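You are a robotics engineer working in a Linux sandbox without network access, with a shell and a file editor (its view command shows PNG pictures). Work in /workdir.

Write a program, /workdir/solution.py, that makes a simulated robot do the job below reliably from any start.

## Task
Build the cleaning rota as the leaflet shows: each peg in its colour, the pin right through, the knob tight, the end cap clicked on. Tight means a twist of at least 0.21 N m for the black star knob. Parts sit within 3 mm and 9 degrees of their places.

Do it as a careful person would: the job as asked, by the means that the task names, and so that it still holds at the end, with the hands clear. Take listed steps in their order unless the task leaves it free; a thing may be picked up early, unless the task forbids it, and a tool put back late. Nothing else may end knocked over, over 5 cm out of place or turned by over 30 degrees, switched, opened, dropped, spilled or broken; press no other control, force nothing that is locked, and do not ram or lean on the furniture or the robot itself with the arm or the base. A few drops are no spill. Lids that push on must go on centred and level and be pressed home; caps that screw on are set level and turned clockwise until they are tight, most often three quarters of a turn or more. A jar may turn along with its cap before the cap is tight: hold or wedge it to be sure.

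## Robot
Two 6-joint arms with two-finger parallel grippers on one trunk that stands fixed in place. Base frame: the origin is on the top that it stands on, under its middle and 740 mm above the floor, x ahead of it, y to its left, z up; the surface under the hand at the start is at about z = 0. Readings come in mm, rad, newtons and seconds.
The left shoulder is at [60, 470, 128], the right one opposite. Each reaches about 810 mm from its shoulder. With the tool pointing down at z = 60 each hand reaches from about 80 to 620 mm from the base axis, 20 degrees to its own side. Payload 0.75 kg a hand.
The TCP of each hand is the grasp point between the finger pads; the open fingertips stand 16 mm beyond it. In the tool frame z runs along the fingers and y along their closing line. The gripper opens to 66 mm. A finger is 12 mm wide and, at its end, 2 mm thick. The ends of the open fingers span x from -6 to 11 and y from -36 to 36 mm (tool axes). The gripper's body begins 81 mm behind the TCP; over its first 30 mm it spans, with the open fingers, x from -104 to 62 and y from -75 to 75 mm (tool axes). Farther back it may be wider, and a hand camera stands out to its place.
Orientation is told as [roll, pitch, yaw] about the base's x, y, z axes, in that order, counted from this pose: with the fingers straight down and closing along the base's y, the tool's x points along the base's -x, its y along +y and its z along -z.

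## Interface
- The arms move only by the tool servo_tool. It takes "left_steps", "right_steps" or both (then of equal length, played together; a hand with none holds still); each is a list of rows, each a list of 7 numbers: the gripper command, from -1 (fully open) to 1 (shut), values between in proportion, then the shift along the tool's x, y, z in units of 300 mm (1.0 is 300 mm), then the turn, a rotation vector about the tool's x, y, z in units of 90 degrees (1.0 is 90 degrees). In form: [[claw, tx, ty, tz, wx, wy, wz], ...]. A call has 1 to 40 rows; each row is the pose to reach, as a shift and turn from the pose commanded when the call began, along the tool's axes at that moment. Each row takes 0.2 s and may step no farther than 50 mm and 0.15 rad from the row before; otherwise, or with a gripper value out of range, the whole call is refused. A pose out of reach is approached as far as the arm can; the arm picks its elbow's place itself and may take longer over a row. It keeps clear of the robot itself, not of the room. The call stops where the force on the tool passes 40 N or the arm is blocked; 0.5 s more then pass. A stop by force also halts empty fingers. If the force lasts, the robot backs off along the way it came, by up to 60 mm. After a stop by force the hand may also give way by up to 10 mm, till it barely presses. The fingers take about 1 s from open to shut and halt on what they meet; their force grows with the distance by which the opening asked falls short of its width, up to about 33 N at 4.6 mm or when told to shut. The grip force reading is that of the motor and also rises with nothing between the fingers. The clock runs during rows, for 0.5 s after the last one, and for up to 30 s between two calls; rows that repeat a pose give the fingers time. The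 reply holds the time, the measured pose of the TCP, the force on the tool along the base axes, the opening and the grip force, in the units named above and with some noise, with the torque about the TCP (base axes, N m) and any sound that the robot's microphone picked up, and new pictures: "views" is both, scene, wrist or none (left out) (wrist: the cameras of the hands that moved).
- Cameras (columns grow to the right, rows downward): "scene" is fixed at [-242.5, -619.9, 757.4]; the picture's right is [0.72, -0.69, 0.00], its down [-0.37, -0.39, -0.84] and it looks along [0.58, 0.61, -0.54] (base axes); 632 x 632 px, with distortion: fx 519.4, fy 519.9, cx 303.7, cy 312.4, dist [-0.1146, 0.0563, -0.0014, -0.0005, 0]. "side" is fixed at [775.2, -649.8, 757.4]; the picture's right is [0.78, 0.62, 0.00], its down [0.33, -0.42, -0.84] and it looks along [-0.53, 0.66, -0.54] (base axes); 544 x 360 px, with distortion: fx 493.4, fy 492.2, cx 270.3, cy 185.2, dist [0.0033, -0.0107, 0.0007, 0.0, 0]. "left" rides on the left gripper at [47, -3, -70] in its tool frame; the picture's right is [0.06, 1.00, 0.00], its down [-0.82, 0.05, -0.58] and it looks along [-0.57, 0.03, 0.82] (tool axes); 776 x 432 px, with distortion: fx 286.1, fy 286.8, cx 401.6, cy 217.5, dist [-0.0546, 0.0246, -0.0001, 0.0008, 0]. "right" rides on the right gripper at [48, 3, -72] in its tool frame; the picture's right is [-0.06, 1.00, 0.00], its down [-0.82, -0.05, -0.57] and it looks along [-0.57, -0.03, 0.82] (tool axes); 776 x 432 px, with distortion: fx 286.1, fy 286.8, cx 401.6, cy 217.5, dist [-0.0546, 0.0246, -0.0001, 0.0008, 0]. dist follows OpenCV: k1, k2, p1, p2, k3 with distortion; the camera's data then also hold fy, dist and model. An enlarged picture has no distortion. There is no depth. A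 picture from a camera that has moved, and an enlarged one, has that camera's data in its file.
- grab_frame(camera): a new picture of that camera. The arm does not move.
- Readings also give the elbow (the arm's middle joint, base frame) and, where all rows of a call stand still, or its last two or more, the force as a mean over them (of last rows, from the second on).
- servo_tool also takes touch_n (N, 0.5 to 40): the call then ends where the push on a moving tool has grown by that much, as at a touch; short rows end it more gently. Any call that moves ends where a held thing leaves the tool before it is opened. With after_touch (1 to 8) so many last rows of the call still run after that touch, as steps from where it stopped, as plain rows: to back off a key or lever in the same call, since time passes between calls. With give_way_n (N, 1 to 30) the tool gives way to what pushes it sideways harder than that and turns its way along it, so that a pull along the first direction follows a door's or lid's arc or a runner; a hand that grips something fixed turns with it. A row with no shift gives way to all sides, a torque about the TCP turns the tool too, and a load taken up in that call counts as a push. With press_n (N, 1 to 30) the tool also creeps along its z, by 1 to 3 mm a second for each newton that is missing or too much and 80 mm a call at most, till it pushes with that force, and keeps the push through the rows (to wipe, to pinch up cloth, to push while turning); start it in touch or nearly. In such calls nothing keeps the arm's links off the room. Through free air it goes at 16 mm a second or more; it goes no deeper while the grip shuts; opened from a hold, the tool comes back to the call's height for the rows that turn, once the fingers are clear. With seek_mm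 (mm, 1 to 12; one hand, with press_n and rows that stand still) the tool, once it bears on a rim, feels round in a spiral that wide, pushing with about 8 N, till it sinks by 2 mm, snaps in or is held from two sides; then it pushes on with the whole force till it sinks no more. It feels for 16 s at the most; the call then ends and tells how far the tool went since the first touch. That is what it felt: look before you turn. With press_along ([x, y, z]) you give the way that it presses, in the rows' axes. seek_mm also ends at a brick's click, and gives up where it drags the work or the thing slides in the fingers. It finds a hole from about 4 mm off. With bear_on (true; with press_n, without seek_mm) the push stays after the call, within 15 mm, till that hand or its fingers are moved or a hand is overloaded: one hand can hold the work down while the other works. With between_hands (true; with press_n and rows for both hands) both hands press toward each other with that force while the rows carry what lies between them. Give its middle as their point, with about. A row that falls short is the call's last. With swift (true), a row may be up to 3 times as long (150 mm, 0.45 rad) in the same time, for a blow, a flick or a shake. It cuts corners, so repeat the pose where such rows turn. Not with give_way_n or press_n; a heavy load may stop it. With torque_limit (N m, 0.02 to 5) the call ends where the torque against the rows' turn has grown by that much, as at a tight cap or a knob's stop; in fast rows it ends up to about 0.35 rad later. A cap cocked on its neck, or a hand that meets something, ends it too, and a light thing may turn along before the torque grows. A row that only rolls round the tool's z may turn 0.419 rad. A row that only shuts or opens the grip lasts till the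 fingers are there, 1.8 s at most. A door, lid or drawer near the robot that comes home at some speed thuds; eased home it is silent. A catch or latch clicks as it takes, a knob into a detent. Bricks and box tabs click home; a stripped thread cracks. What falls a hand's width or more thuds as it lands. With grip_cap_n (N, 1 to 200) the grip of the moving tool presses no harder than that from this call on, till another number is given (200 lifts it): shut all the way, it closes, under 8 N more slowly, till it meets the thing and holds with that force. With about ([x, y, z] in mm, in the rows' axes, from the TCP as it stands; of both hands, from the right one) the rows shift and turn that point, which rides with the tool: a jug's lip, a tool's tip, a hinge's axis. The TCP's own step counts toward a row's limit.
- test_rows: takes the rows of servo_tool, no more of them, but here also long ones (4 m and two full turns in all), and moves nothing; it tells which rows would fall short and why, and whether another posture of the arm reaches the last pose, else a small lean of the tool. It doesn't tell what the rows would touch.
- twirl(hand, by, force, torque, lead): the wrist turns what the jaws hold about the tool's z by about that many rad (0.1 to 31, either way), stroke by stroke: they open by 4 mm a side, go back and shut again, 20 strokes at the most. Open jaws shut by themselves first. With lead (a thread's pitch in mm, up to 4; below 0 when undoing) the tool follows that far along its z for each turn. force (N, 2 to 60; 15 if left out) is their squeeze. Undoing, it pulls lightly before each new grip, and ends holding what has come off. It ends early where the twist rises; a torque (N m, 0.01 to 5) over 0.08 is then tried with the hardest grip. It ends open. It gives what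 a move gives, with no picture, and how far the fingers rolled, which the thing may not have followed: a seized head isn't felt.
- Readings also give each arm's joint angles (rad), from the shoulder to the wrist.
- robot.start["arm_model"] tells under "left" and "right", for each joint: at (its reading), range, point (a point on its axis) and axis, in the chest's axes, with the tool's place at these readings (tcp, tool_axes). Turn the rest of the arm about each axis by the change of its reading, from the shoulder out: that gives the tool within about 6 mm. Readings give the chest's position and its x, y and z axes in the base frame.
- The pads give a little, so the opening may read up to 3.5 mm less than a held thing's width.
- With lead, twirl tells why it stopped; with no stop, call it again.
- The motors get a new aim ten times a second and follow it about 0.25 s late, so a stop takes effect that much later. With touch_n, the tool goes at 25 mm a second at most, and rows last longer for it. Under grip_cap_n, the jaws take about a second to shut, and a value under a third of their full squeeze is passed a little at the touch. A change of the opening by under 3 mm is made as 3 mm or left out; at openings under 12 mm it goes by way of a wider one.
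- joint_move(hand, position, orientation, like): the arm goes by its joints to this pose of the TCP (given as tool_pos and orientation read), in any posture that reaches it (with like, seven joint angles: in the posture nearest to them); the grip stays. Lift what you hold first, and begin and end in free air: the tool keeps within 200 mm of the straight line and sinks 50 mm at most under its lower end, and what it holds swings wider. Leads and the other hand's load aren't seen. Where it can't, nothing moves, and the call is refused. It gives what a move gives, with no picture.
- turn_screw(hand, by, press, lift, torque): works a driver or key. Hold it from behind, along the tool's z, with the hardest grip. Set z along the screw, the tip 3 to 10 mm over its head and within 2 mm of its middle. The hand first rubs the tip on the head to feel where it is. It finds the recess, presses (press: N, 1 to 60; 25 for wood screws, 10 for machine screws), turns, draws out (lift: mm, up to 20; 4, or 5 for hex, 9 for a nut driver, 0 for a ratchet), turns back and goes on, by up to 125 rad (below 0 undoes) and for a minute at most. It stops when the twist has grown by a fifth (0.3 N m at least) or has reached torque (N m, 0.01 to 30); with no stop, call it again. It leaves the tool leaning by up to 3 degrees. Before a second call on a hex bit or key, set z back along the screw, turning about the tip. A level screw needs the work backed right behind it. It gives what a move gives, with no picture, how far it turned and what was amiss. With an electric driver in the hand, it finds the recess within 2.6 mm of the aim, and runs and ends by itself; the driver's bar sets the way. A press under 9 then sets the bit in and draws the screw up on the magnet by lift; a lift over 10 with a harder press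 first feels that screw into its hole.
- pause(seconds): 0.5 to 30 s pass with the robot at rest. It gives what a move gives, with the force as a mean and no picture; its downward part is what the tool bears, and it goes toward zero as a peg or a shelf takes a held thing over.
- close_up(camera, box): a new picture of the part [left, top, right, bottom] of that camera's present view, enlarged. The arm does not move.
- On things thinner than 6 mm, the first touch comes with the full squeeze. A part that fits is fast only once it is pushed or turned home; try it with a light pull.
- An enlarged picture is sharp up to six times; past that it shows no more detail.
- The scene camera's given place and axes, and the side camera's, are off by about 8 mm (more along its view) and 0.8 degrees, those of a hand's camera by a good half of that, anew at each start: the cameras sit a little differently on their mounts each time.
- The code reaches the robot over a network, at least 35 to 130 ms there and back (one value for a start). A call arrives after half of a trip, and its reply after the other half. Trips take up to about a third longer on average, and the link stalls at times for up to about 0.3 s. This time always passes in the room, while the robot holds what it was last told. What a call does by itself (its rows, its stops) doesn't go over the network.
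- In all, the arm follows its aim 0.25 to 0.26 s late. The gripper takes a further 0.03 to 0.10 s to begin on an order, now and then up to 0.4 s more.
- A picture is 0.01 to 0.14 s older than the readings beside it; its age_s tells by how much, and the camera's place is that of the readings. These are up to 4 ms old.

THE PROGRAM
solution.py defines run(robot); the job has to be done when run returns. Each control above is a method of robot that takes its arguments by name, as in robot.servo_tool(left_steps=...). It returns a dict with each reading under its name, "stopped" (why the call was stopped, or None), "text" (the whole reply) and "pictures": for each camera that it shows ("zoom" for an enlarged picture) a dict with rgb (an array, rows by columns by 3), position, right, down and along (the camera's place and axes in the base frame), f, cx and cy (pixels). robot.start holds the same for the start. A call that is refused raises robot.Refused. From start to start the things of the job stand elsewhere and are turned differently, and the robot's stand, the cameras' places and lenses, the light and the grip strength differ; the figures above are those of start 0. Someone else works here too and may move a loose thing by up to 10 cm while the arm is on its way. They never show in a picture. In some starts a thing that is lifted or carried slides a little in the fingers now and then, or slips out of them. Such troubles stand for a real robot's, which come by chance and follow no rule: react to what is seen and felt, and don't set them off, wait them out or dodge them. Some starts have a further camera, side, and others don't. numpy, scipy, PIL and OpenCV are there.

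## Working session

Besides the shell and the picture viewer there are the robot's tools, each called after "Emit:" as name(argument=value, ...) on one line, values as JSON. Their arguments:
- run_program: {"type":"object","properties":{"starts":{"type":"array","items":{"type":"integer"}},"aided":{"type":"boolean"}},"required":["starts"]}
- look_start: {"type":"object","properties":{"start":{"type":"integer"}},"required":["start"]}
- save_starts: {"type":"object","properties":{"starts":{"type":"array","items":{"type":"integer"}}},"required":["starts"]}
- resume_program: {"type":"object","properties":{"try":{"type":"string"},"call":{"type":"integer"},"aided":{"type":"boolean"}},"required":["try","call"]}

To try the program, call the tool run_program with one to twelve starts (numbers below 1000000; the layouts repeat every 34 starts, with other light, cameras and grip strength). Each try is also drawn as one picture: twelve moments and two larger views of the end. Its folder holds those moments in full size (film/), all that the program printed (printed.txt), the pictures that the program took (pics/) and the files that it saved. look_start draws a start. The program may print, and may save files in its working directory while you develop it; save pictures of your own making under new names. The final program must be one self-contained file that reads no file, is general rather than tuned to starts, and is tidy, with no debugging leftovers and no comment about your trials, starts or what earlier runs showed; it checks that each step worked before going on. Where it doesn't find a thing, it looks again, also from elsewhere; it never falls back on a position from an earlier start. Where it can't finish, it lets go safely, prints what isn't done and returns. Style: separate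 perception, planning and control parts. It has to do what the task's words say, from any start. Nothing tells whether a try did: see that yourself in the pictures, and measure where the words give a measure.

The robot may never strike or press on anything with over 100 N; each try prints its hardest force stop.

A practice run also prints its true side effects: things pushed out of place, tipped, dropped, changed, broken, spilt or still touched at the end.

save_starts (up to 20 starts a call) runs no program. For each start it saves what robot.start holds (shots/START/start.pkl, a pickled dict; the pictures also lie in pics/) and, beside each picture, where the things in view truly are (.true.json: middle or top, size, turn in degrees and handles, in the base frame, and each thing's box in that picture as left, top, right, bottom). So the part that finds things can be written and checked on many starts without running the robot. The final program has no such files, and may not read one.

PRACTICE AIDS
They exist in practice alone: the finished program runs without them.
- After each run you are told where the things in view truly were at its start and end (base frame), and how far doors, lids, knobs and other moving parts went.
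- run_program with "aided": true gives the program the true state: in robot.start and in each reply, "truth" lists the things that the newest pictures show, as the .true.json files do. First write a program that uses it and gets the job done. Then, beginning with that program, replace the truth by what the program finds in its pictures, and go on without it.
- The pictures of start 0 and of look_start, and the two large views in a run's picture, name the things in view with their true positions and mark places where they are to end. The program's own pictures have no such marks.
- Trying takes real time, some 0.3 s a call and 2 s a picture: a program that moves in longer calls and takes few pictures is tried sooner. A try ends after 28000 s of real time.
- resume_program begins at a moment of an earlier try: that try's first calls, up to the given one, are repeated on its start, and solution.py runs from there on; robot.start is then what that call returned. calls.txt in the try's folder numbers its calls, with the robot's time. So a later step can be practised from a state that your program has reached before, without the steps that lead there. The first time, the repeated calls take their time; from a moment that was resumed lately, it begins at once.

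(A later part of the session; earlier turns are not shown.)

```bash
cd /workdir; cat src/70_arm.py src/80_build.py; cat dev/trace.py dev/xlib.py dev/xa.py dev/build.sh dev/special.py dev/resume.py
```

```text
# ======================================================================================
# Control: one arm
# ======================================================================================

class Setback(Exception):
    """A step did not go as it should."""


class Arm:
    """Drives one arm. Each joint trails its aim by a band of friction; the arm keeps track of
    where in that band each joint stands (slack) and aims past the goal accordingly."""

    WIDE = 66.0

    def __init__(self, robot, side):
        self.robot, self.side = robot, side
        self.chain = Chain(robot.start["arm_model"][side], robot.start["chest position"])
        self.note(robot.start)
        picture = robot.start["pictures"][side]
        axes = Rotation.from_matrix(np.c_[picture["right"], picture["down"], picture["along"]])
        camera = pose(picture["position"], axes.as_matrix())
        self.hand = HandModel(self.chain, inverse(self.chain.forward(self.angles)) @ camera)
        self.aim, self.slack, self.asked_opening = self.angles, np.zeros(6), self.WIDE
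        self.load = None

    def note(self, reply):
        self.reply = reply
        self.opening = reply[self.side + "_width"]
        self.angles = self.chain.read(*(reply[f"{self.side}_{key}"]
                                        for key in ("joint angles", "tool_pos", "orientation")))

    @property
    def tool(self):
        return self.hand.tool(self.angles)

    def band(self, angles):
        by_load = np.array([0, 1.4, 1.3, 0, 1.15, 0]) * abs(self.chain.load(angles))
        return 1e-3 * (np.array([2.2, 2, 1.85, 2.5, 2.9, 2.3]) + by_load)

    def rows(self, aims):
        steps = inverse(self.chain.forward(self.aim)) @ self.chain.forward(np.array(aims))
        claw = np.full(len(aims), 1 - 2 * min(self.asked_opening / self.WIDE, 1))
        return np.c_[claw, steps[:, :3, 3] / 300, vector_of(steps[:, :3, :3]) / (np.pi / 2)].round(7).tolist()

    def play(self, aims, **options):
        """Sends the arm through these joint aims, one to a row. Returns why it stopped, if it did."""
        if not np.isfinite(aims).all():
            raise Setback("the pose is out of reach")
        for first in range(0, len(aims), 20):
            batch = aims[first:first + 20]
            self.note(self.robot.servo_tool(**{self.side + "_steps": self.rows(batch)}, **options))
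            if self.reply["stopped"]:
                TRACE("STOP", self.reply["stopped"])  # DEV
                self.aim, self.slack = self.angles, np.zeros(6)
                return self.reply["stopped"]
            for aim in batch:
                self.aim, self.slack = aim, np.clip(self.slack + (aim - self.aim) / self.band(aim), -1, 1)
        return None

    def look(self):
        self.play([self.aim], views="wrist")
        return View(self.reply["pictures"][self.side], self.hand, self.angles, self.opening)

    def set_fingers(self, opening):
        self.asked_opening = opening
        self.play([self.aim] * 2)

    def travel(self, route):
        """Follows straight lines between joint waypoints through free air, easing in and out."""
        path = [self.angles]
        for goal in route:
            tools = self.chain.forward(np.linspace(path[-1], goal, 11))
            steps = inverse(tools[:-1]) @ tools[1:]
            count = 10 * max(length(steps[:, :3, 3]).max() / 36, length(vector_of(steps[:, :3, :3])).max() / 0.105)
            path += list(np.linspace(path[-1], goal, int(count) + 2)[1:])
        path = [(2 * path[0] + path[1]) / 3, *path[1:-1], (path[-2] + 3 * path[-1]) / 4, path[-1], path[-1]]
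        last, slack, aims = self.angles, self.slack, []
        for angles in path:
            moves = abs(angles - last) > 1e-3
            slack, last = np.where(moves, np.sign(angles - last), slack), np.where(moves, angles, last)
            aims.append(last + slack * self.band(last))
        if stop := self.play(aims):
            raise Setback(stop)
        self.aim = self.angles + self.slack * self.band(self.angles)

    def slide(self, shift, point=PAD, step=12.0, **options):
        """Moves a point of the tool along a straight line, without a command to turn."""
        count = int(length(shift) / step) + 1
        angles, slack, goals = self.angles, self.slack, [self.chain.forward(self.aim)]
        for _ in range(count):
            band, jacobian = self.band(angles), self.chain.jacobian(angles, point)
            per_mm, order = np.linalg.inv(jacobian)[:, :3], np.zeros(3)
            for _ in range(40):
                pull = slack * band + per_mm @ order
                moved = pull - np.clip(pull, -band, band)
                order += 0.7 * (self.hand.as_read(shift) / count - jacobian[:3] @ moved)
            angles, slack = angles + moved, (pull - moved) / band
            goals.append(shifted(goals[-1], order))
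        # The motors ignore a change of aim of about a millimetre, so a small one goes by a detour.
        detour = [shifted(goals[0], -1.4 * unit(order))] if length(order) < 1.4 and count == 1 else []
        return self.play(list(self.chain.solve(np.array(detour + goals[1:] + goals[-1:]))), **options)

    def bring(self, point, target, tolerance):
        """Slides a point of the tool to a target, correcting till it is close enough sideways."""
        for _ in range(4):
            miss = target - apply(self.tool, point)
            if length(miss[:2]) < tolerance and abs(miss[2]) < 0.7:
                break
            if stop := self.slide(miss * [1, 1, abs(miss[2]) > 0.7 or miss[2] < 0], point):
                raise Setback(stop)
        TRACE("  bring", _, target - apply(self.tool, point))  # DEV

# ======================================================================================
# Control: the job
# ======================================================================================

class Builder:
    def __init__(self, robot):
        self.arms = [Arm(robot, side) for side in STATIONS]
        self.hands = [arm.hand for arm in self.arms]
        self.scene = Scene(make_parts(), [arm.chain.shoulder for arm in self.arms])
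        self.part = {part.name: part for part in [self.scene.board, *self.scene.parts]}

    def use(self, arm):
        if arm is not self.arm:
            self.go(PARKED)
            self.arm = arm

    def body(self, *left_out):
        arm = self.arm
        return Body(arm.hand, max(arm.opening, arm.asked_opening), self.scene.obstacles(*left_out), arm.load)

    def go(self, goal):
        angles = goal if goal.ndim == 1 else self.arm.hand.solve(goal)
        route = self.body().route(self.arm.angles, angles)
        if route is None:
            raise Setback("no free way")
        self.arm.travel(route)

    def survey(self):
        views = []
        for arm in self.arms[::-1]:
            for spec in STATIONS[arm.side]:
                arm.travel([station(arm.chain, *spec)])
                views.append(arm.look())
            arm.hand.table = table_colour([view for view in views if view.hand is arm.hand])
            arm.travel([PARKED])
        calibrate(self.hands, views)
        board = self.scene.board
        self.scene.find([board], Votes(views), 0.3)
        calibrate(self.hands, views, board.place)
        self.scene.take_stock(Votes(views))
        TRACE("found", *["%s %.2f" % (p.name, p.score) for p in self.scene.parts])  # DEV
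        plate = self.part["plate"]
        if plate.place[0, 1] < 0:
            plate.place = plate.place @ pose(rotation=rot(2, np.pi))

    def goal(self, part):
        return self.scene.board.place @ pose(part.goal)

    def sight(self, thing, views, spread, least=0.3):
        screens = neighbours(thing.place, self.scene.things(thing))
        if self.arm.load:
            screens.append(Thing(self.arm.load.shape, views[-1].tool @ self.arm.load.place))
        fit = Fit(thing.shape, thing.place, views, spread, screens=screens).search().refine()
        TRACE("  sight", thing.name, fit, fit.twist * spread)  # DEV
        if fit.score < least:
            raise Setback(f"the {thing.name} is not where it should be")
        thing.place = fit.place

    def take(self, part, grip):
        arm = self.arm
        arm.asked_opening = part.width + FINGER_ROOM
        self.go(shifted(part.place @ grip, 45 * UP))
        self.sight(part, [arm.look()], [2, 2, 0.2, 0, 0, 3 * (bool(part.yaws) or abs(part.place[2, 2]) < 0.9 or part.shape is DISC)], 0.2)
        tool = part.place @ grip
        arm.travel(arm.hand.solve(shifted(tool, np.outer([25, 20], UP))))
        arm.bring(PAD, apply(tool, PAD) + 0.5 * UP, 0.8)
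        arm.set_fingers(0)
        held = inverse(arm.tool) @ part.place
        TRACE("  shut", arm.opening, apply(held, apply(grip, PAD)) - PAD)  # DEV
        if not -4 < arm.opening - part.width < 2:
            raise Setback("missed")
        held[1, 3] -= apply(held, apply(grip, PAD))[1]
        arm.load, part.place = Thing(part.shape, held), None
        arm.slide(25 * UP)
        self.check_load(arm.look())  # DEV

    def check_load(self, view):
        load = self.arm.load
        spread = [1.5, 0.4, 1, 0.7, 2, 0.7]
        fit = Fit(load.shape, view.tool @ load.place, [view], spread, view.tool[:3, :3]).search().refine()
        TRACE("  held", fit, fit.twist * spread, self.arm.opening)  # DEV
        load.place = inverse(view.tool) @ fit.place

    def carry(self, part, place, rise):
        """Brings the load above a place. Returns the place, spun as suits the arm best."""
        arm = self.arm
        places = spins_of(part, place) if part.shape is not DISC else place[None]
        costs = Body(arm.hand, part.width + FINGER_ROOM, self.scene.obstacles()).rate(
            shifted(places, (part.drop + 2) * UP) @ inverse(arm.load.place), rise - part.drop)
        if np.isinf(costs.min()):
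            raise Setback("no way to set it down")
        place = places[costs.argmin()]
        self.go(shifted(place, rise * UP) @ inverse(arm.load.place))
        return place

    def release(self, part, place):
        arm = self.arm
        arm.set_fingers(part.width + FINGER_ROOM)
        arm.load, part.place = None, place
        arm.slide(max(45, part.entry - part.drop + 12) * UP, step=20)

    def put_down(self, part, place):
        arm = self.arm
        place = self.carry(part, place, 15)
        self.check_load(arm.look())
        arm.travel(arm.hand.solve(shifted(place, np.outer([12, 5], UP)) @ inverse(arm.load.place)))
        arm.slide(place[:3, 3] - 0.7 * UP - apply(arm.tool, arm.load.place[:3, 3]), step=3)
        self.release(part, place)
        self.sight(part, [arm.look()], [3, 3, 0.2, 0, 0, 5])

    def insert(self, part):
        arm = self.arm
        place = self.carry(part, self.goal(part), part.entry + 14)
        view = arm.look()
        self.check_load(view)
        host = self.part["disc" if "peg" in part.name or part.name == "pin" else "board"]
        if part.shape is not DISC:
            self.sight(host, [view], [1.5, 1.5, 0.7, 0.1, 0.1, 1], 0.2)
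        spot = apply(host.place, np.subtract(part.goal, host.goal))
        TRACE("  aim", spot - place[:3, 3], "tilt", np.degrees(vector_of(place[:3, :3] @ (arm.tool @ arm.load.place)[:3, :3].T)))  # DEV
        place = pose(spot, place[:3, :3])
        arm.travel(arm.hand.solve(shifted(place, np.outer(part.entry + np.array([14, 7]), UP)) @ inverse(arm.load.place)))
        foot = arm.load.place[:3, 3]
        arm.bring(foot, spot + (part.entry + 3) * UP, 0.4)
        height = part.entry + 3
        for goal in np.linspace(part.entry - 5, part.drop, int((part.entry - part.drop) / 25) + 2):
            before = arm.reply[arm.side + "_ft_force"]  # DEV
            arm.slide(spot + goal * UP - apply(arm.tool, foot), foot, 4 if goal > part.entry - 6 else 8)
            height = (apply(arm.tool, foot) - spot)[2]
            TRACE("  down", goal, apply(arm.tool, foot) - spot, np.array(arm.reply[arm.side + "_ft_force"]))  # DEV
            if height > goal + 2.2:
                break
        self.check_load(arm.look())  # DEV
        SPECIAL(self, part, spot, foot, height)  # DEV
        self.release(part, place)
        self.sight(part, [arm.look()], [0.7, 0.7, 1.5, 1.5, 1.5, 3], 0)

    def install(self, part):
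        for _ in range(4):
            transfer = plan_transfer(part, self.goal(part), self.hands, self.scene.obstacles(part))
            if transfer is None:
                raise Setback("no grip")
            self.use(self.arms[self.hands.index(transfer.hand)])
            TRACE(part.name.upper(), self.arm.side, np.degrees(np.arctan2(transfer.grip[2, 0], -transfer.grip[2, 2])), transfer.place is None, STATE(self))  # DEV
            self.take(part, transfer.grip)
            if transfer.place is None:
                return self.insert(part)
            self.put_down(part, transfer.place)


def run(robot):
    builder = Builder(robot)
    if not RESUME(builder):  # DEV
        builder.survey()
    for part in builder.scene.parts:
        if length(part.place[:3, 3] - builder.goal(part)[:3, 3]) > 20:
            builder.install(part)

import pickle as _pk, time as _tm, traceback as _tb, os as _os, resource as _rs
from PIL import Image as _Im
TAG = ['']
_T = open('trace.txt', 'w'); _N = [0]; _ST = {}; _FITS = []
def _draw(fit, v, size=256):
    m = apply(fit.place, fit.shape.middle); c = v.project(m); r = min(330, max(20, 1.5*fit.shape.radius*v.focal[0]/max(v.depth(m), 30))); k = size/2/r
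    c = np.clip(c, [r*.5, r*.5], v.size-r*.5)
    im = cv2.warpAffine(v.rgb, np.array([[k, 0, size/2-k*c[0]], [0, k, size/2-k*c[1]]]), (size, size), flags=cv2.INTER_CUBIC)
    for p in v.project(Outline(fit.shape, fit.place, v, fit.screens).points): cv2.circle(im, tuple(int(a) for a in np.rint((p-c)*k+size/2)), 0 if k < 1.5 else 1, (255, 0, 255), -1)
    return im
def _fmt(a):
    if isinstance(a, Fit):
        _N[0] += 1
        if a.views:
            im = _draw(a, a.views[-1]); cv2.putText(im, '%d %.2f' % (_N[0], a.score), (3, 14), 0, 0.5, (0, 255, 255)); _FITS.append((_N[0], cv2.imencode('.jpg', im)[1], a.guess, a.place, [getattr(v, 'call', 0) for v in a.views]))
        return '#%d s%.2f v%.2f' % (_N[0], a.score, a.seen)
    if isinstance(a, (float, np.floating)): return '%.1f' % a
    if isinstance(a, np.ndarray): return '['+' '.join('%.1f' % x for x in a.ravel()).replace('-0.0', '0').replace(' 0.0', ' 0')+']'
    return str(a)
def TRACE(*a): _T.write('%d %s\n' % (len(LOG.log)-1, ' '.join(map(_fmt, a)))); _T.flush()
def _plain(th): return [s.corners for s in th.shape.solids], th.place
def STATE(b):
    sc = b.scene
    _ST[len(LOG.log)-1] = _pk.loads(_pk.dumps(dict(call=len(LOG.log)-1, arm=b.arms.index(b.arm),
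        arms=[dict(aim=a.aim, slack=a.slack, asked_opening=a.asked_opening) for a in b.arms],
        load=b.arm.load and ([p.name for p in sc.parts if p.shape is b.arm.load.shape][0], b.arm.load.place), hands=[(h.errors, h.table) for h in b.hands],
        parts={p.name: {k: v for k, v in vars(p).items() if k in ('place', 'score', 'built')} for p in sc.parts+sc.holders+[sc.board]},
        fixed=[_plain(t) for t in sc.fixed], clutter=[_plain(t) for t in sc.clutter])))
    _ST['maps'] = sc.bare, sc.tidy
    return 't%.0f cpu%.0f' % (b.arm.reply['t'], _tm.process_time())
def RESUME(b):
    if _RES is None: return False
    S, maps = _RES['state'], _RES['maps']; sc = b.scene
    for a, d, (e, t) in zip(b.arms, S['arms'], S['hands']): a.note(LOG.now); vars(a).update(d); a.hand.adjust(e); a.hand.table = t
    b.arm = b.arms[S['arm']]
    for p in sc.parts+sc.holders+[sc.board]: vars(p).update(S['parts'][p.name])
    sc.fixed, sc.clutter = ([Thing(Shape([Solid(c) for c in cs]), pl) for cs, pl in S[k]] for k in ('fixed', 'clutter'))
    if S.get('load'): b.arm.load = Thing(b.part[S['load'][0]].shape, S['load'][1])
    sc.bare, sc.tidy = (m.astype(float) for m in maps)
    return True
_B = []; _bi = Builder.__init__
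def _binit(s, *a): _bi(s, *a); _B.append(s)
Builder.__init__ = _binit
_vi = View.__init__
def _vinit(s, *a): _vi(s, *a); s.call = len(LOG.log)-1
View.__init__ = _vinit
class _Log:
    def __init__(s, robot):
        s._r = robot; s.now = s.start = robot.start; s.Refused = robot.Refused
        if _RES: s.start = _RES['start']
        s.log = [('start', {}, s._strip(s.start), '')]
    def _strip(s, r):
        d = {k: v for k, v in r.items() if k != 'pictures'}
        d['pictures'] = {c: {k: v for k, v in p.items() if k != 'rgb'} for c, p in r.get('pictures', {}).items()}
        d['wall'] = _tm.time(); d['cpu'] = _tm.process_time()
        return d
    def __getattr__(s, name):
        f = getattr(s._r, name)
        def g(**kw):
            if _B: STATE(_B[0])
            r = f(**kw); s.log.append((name, kw, s._strip(r), TAG[0]))
            for k in r:
                if 'sound' in k or 'hear' in k: TRACE('SOUND', r[k])
            return r
        return g
_run = run
def run(robot):
    global LOG, _RES
    _RES = None
    if robot.start['t'] > 1:
        import base64, zlib
        _RES = _pk.loads(zlib.decompress(base64.b64decode(_RESUME)))
    LOG = _Log(robot)
    try: _run(LOG)
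    except Exception: print(_tb.format_exc()[-400:]); TRACE('CRASH', _tb.format_exc())
    finally:
        TRACE('END cpu %.0f mem %d' % (_tm.process_time(), _rs.getrusage(0).ru_maxrss/1024))
        _pk.dump(LOG.log, open('log.pkl', 'wb')); _ST['maps'] = [m.astype(np.float16) for m in _ST['maps']]; _pk.dump(_ST, open('state.pkl', 'wb')); _pk.dump(_FITS, open('fits.pkl', 'wb'))

def truth(name):
    for n, kw, r, tag in LOG.log[::-1]:
        for t in r.get('truth', []):
            if name in t['name']: return '%s %d %d %d y%d t%d' % (name, *t['centre'], t['yaw'], t['tilt'])
        return name + ' -'
def extra(r): return ' / '.join(l for l in r['text'].split('\n') if not l.startswith(('left_', 'right_', 'chest', 't:', 'left joints')))[:400]
def force(arm): return np.array(arm.reply[arm.side + '_ft_force'])
def begin(robot):
    b = Builder(robot); RESUME(b); return b, b.arm

def _run(robot):
    b, arm = begin(robot)
    b.check_load = lambda v: None
    part = b.part['purple peg']; disc = b.part['disc']
    def others(): return ' '.join('%d/%d' % (t['tilt'], t['yaw']) for t in arm.reply['truth'] if t['name'].split()[0] in ('orange', 'yellow', 'green') or 'red room' in t['name'])
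    disc.place = b.goal(disc)
    tr = plan_transfer(part, b.goal(part), b.hands[:1], b.scene.obstacles(part))
    b.take(part, tr.grip)
    place = b.carry(part, b.goal(part), part.entry + 12)
    foot = arm.load.place[:3, 3]
    k = 0
    for off in (1, 1.5, 2, 2.5, 3, 4):
        for d in range(7):
            k += 1; a = k * 2.4
            b.sight(disc, [arm.look()], [1.5, 1.5, 0.7, 0.1, 0.1, 1.5], 0.2)
            spot = apply(disc.place, np.subtract(part.goal, disc.goal)); o = off * np.array([np.cos(a), np.sin(a), 0])
            for h in (8, 4.5, 1.5):
                miss = spot + o + (h + part.entry) * UP - apply(arm.tool, foot)
                arm.slide(miss * [1 if h > 5 else 0.6, 1 if h > 5 else 0.6, 1], foot, 4)
            m = apply(arm.tool, foot) - spot - part.entry * UP
            if k < 5: arm.look(); robot.close_up(camera='left', box=[272, 110, 532, 255])
            arm.set_fingers(27)
            TRACE('off', length(m[:2]), m, truth('purple'), truth('disc')[5:], others(), extra(arm.reply))
            t = truth('purple').split()
            if int(t[-1][1:]) > 25: return
            if int(t[3]) < 44:
                arm.slide(spot + 4 * UP - apply(arm.tool, foot), foot, 6); arm.slide(spot - apply(arm.tool, foot), foot, 6)
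                arm.set_fingers(0)
                foot = apply(inverse(arm.tool), spot) * [1, 0, 1]
            else: arm.set_fingers(0)
            arm.slide(((spot - apply(arm.tool, foot))[2] + part.entry + 12) * UP, foot, 6)
#!/bin/bash
# usage: build.sh [extra files...]  (no extra: final)
cd /workdir; cat src/*.py "$@" > solution.py; python3 -m py_compile solution.py && wc -l solution.py
def SPECIAL(b, part, spot, foot, height):
    arm = b.arm
    if part.name in ('knob', 'cap') or height > part.drop + 3: raise Setback('stop here')
import sys,pickle,zlib,base64
run,call=sys.argv[1],int(sys.argv[2])
S=pickle.load(open(f'/workdir/runs/{run}/state.pkl','rb'));maps=S.pop('maps');L=pickle.load(open(f'/workdir/runs/{run}/log.pkl','rb'))
st=[s for s in S.values() if s['call']==call][0]
open('/workdir/dev/res.py','w').write('_RESUME = %r\n'%base64.b64encode(zlib.compress(pickle.dumps(dict(state=st,maps=maps,start=L[0][2])))))
t=L[call][2]['t'];print([l for l in open(f'/workdir/runs/{run}/calls.txt') if l[0].isdigit() and abs(float(l.split()[1])-t)<.06])
```

View /workdir/start0/pics/000_side.png

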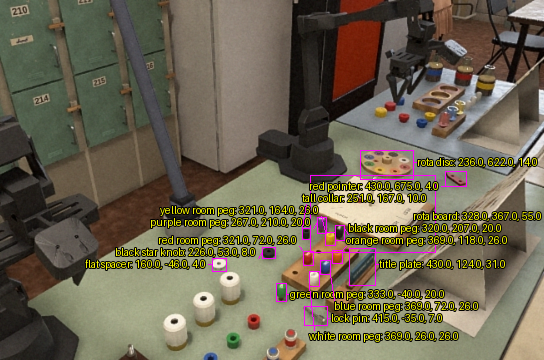

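```bash
cd /workdir; ls runs; cut -c1-150 runs/009_start0/trace.txt | head -90
```

```text
003_start0
004_start0
004_start2
004_start5
005_start0
005_start1
005_start16
005_start17
005_start19
005_start2
005_start26
005_start27
005_start3
005_start4
005_start5
005_start8
006_start0
006_start4
007_start3
008_start3
008_start4
008_start5
009_start0
009_start24
009_start4
010_start0
011_start0
012_start0
013_start0
014_start0
015_start0
016_start0
017_start0
018_start0
51 found spacer 0.85 disc 0.70 pointer 0.59 pin 0.52 red peg 1.08 orange peg 0.66 yellow peg 1.06 green peg 0.79 blue peg 1.12 purple peg 0.80 black p
51 SPACER left 0.0 True t112 cpu31
54   sight spacer #1 s0.81 v1.00 [-0.6 0.3 0 0 0 0]
59   bring 3 [-0.2 1.5 -2.6]
60   shut 29.6 [1.6 0.6 3.1]
62   held #2 s0.50 v0.78 [-0.5 -0.1 0.7 0 -0.7 0] 29.6
65   held #3 s0.29 v0.78 [-0.2 0.1 0.6 0 0.1 0] 29.6
65   sight board #4 s0.81 v0.53 [0.2 -0.1 0.4 0 0 0]
65   aim [0.2 -0.1 0.4] tilt [1.4 -0.9 0.2]
70   bring 3 [-0.2 0.1 -0.3]
71   down 87.0 [0.6 0.6 87.7] [0.2 -0.4 5.6]
72   down 68.8 [-0.3 -0.3 68.7] [0.7 0.4 5.1]
73   down 50.5 [-0.2 0.1 49.9] [1.2 -1.3 4.7]
74   down 32.2 [0.5 -0.4 32.2] [0.6 -0.2 4.7]
75   down 14.0 [-0.2 0.5 14.3] [0.5 -0.5 4.5]
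76   held #5 s0.29 v0.77 [-0.1 -0.1 0.1 -0.1 0.2 0] 29.6
79   sight spacer #6 s0.30 v0.76 [-0.4 0.6 -0.4 -0.5 -0.1 -0.1]
79 DISC left 0.0 True t181 cpu32
81   sight disc #7 s0.89 v0.71 [-0.1 -0.5 0.3 0 0 0.1]
86   bring 3 [-0.2 -0.5 0.3]
87   shut 29.3 [-0.6 -0.1 0.3]
89   held #8 s0.88 v0.59 [0.0 -0.1 0.1 0 -0.3 0] 29.3
91   held #9 s0.85 v0.59 [0 0 0 0 0 0] 29.3
91   aim [0.0 0 0] tilt [-0.9 -0.7 0.2]
96   bring 3 [0.3 -0.7 0.2]
97   down 79.0 [0.6 0.4 80.2] [1.0 -0.9 3.3]
98   down 59.6 [-0.8 -0.9 59.7] [0.3 0.5 3.0]
99   down 40.2 [0.5 0 40.2] [0.5 -1.3 3.7]
100   down 20.9 [0.5 -0.4 21.3] [0.9 -0.1 4.4]
101   down 1.5 [0.5 0.1 0.9] [1.1 -0.1 3.7]
102   held #10 s0.80 v0.59 [0.0 0 0 0 0.1 0] 29.3
105   sight disc #11 s0.81 v0.83 [0 0.3 -0.1 -0.1 -0.1 -0.2]
105 POINTER left 15.0 True t218 cpu33
107   sight pointer #12 s0.90 v1.00 [-0.3 0.2 -0.1 0 0 -0.1]
110   bring 2 [-0.3 0.2 0.1]
111   shut 20.9 [0.3 0 0.6]
113   held #13 s0.90 v0.78 [-0.7 -0.2 1.2 0 -0.1 0] 20.9
115   held #14 s0.80 v0.78 [0.0 0 -0.3 0.2 0.8 0.2] 20.9
115   sight board #15 s0.80 v0.44 [-0.3 -0.1 -0.2 0.1 0 0]
115   aim [-0.3 -0.1 -0.2] tilt [-0.7 -0.6 0.5]
119   bring 3 [0.1 0.3 -0.1]
120   down 51.0 [0.6 -0.1 50.9] [-0.1 0.1 4.6]
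121   down 34.3 [0.2 0.1 35.4] [1.3 0.5 4.5]
122   down 17.7 [0.1 -0.1 16.9] [1.2 -0.4 4.5]
123   down 1.0 [-0.5 0.2 0.8] [1.7 0.4 4.3]
124   held #16 s0.75 v0.78 [0.2 0.1 -0.3 -0.1 0.3 -0.1] 20.9
127   sight pointer #17 s0.85 v0.82 [0.2 0 -0.2 0.4 -2.5 0.2]
128 PIN right -90.0 False t43 cpu35
131   sight pin #18 s0.36 v0.86 [-1.7 -0.9 -0.1 0 0 1.5]
135   bring 3 [-0.6 0.1 -0.4]
136   shut 14.4 [1.3 -0.8 0.8]
138   held #19 s0.40 v0.67 [-2.8 -0.6 2.7 -0.1 0.1 0.6] 14.4
140   held #20 s0.52 v0.68 [-0.1 -0.1 2.0 -0.1 -2.5 -0.1] 14.4
145   sight pin #21 s0.49 v0.85 [-3.9 -1.9 0 0 0 -1.4]
146 PIN left 53.0 True t252 cpu36
149   sight pin #22 s0.41 v0.83 [2.7 1.4 -0.1 0 0 0.5]
153   bring 3 [-0.4 -0.1 -0.7]
154   shut 14.4 [0.9 -1.0 1.0]
156   held #23 s0.59 v0.43 [-0.9 0.1 0.6 0.5 1.4 0.6] 14.4
159   held #24 s0.31 v0.46 [0.0 -0.1 0.9 -0.5 -1.4 -0.6] 14.4
159   sight disc #25 s0.71 v0.08 [-0.3 0.1 0.1 0 0 0]
159   aim [0.0 0.5 0.1] tilt [0.8 0.8 -0.4]
161   bring 1 [0.4 0 0.2]
162   down 38.0 [0.6 -0.3 38.7] [2.1 -0.1 4.1]
163   down 20.5 [0.7 -0.4 20.6] [1.1 -0.9 4.5]
164   down 3.0 [0.5 0.6 2.9] [0.5 -1.3 5.3]
165   held #26 s0.17 v0.44 [-0.1 0 0.9 -0.2 1.5 -0.2] 14.4
168   sight pin #27 s0.68 v0.29 [0.4 -0.1 -1.5 -0.4 1.3 -0.7]
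168 RED PEG left 0.0 True t319 cpu37
171   sight red peg #28 s0.86 v0.45 [-0.5 0.6 -0.1 0 0 0]
173   bring 1 [0.1 0.4 -0.2]
174   shut 19.4 [0.0 0.8 -0.1]
176   held #29 s0.72 v0.29 [-0.7 -0.1 1.4 -0.1 -3.1 0] 19.4
178   held #30 s0.51 v0.28 [-0.1 0 0.2 -0.3 -0.2 0] 19.4
178   sight disc #31 s0.61 v0.43 [0.2 0 -0.2 0 0 0.1]
178   aim [0.2 0.2 0.1] tilt [0.5 -0.1 0]
180   bring 1 [0 0.1 0.1]
181   down 10.0 [0.1 0 10.1] [2.4 -1.6 4.1]
182   down 1.5 [-0.1 0.2 1.1] [1.3 -0.9 4.7]
183   held #32 s0.42 v0.28 [-0.1 0.1 0.1 -0.2 0.2 0] 19.4
186   sight red peg #33 s0.45 v0.44 [-0.5 0.7 -2.3 -0.1 -1.3 0.2]
186 ORANGE PEG left 0.0 True t347 cpu38
188   sight orange peg #34 s0.65 v0.46 [-0.7 0.7 -0.1 0 0 0]
190   bring 1 [0.6 -0.1 -0.6]
191   shut 19.4 [-0.5 0 0.1]
193   held #35 s0.53 v0.28 [-0.6 0 1.1 0.3 -2.9 0] 19.4
195   held #36 s0.35 v0.28 [-0.2 -0.1 0.3 -0.1 -0.2 0] 19.4
195   sight disc #37 s0.74 v0.41 [-0.5 0.3 0.2 0 0 -0.1]
195   aim [-0.5 0.6 0.2] tilt [0.7 0.1 -0.1]
198   bring 2 [-0.1 0 0.6]
```

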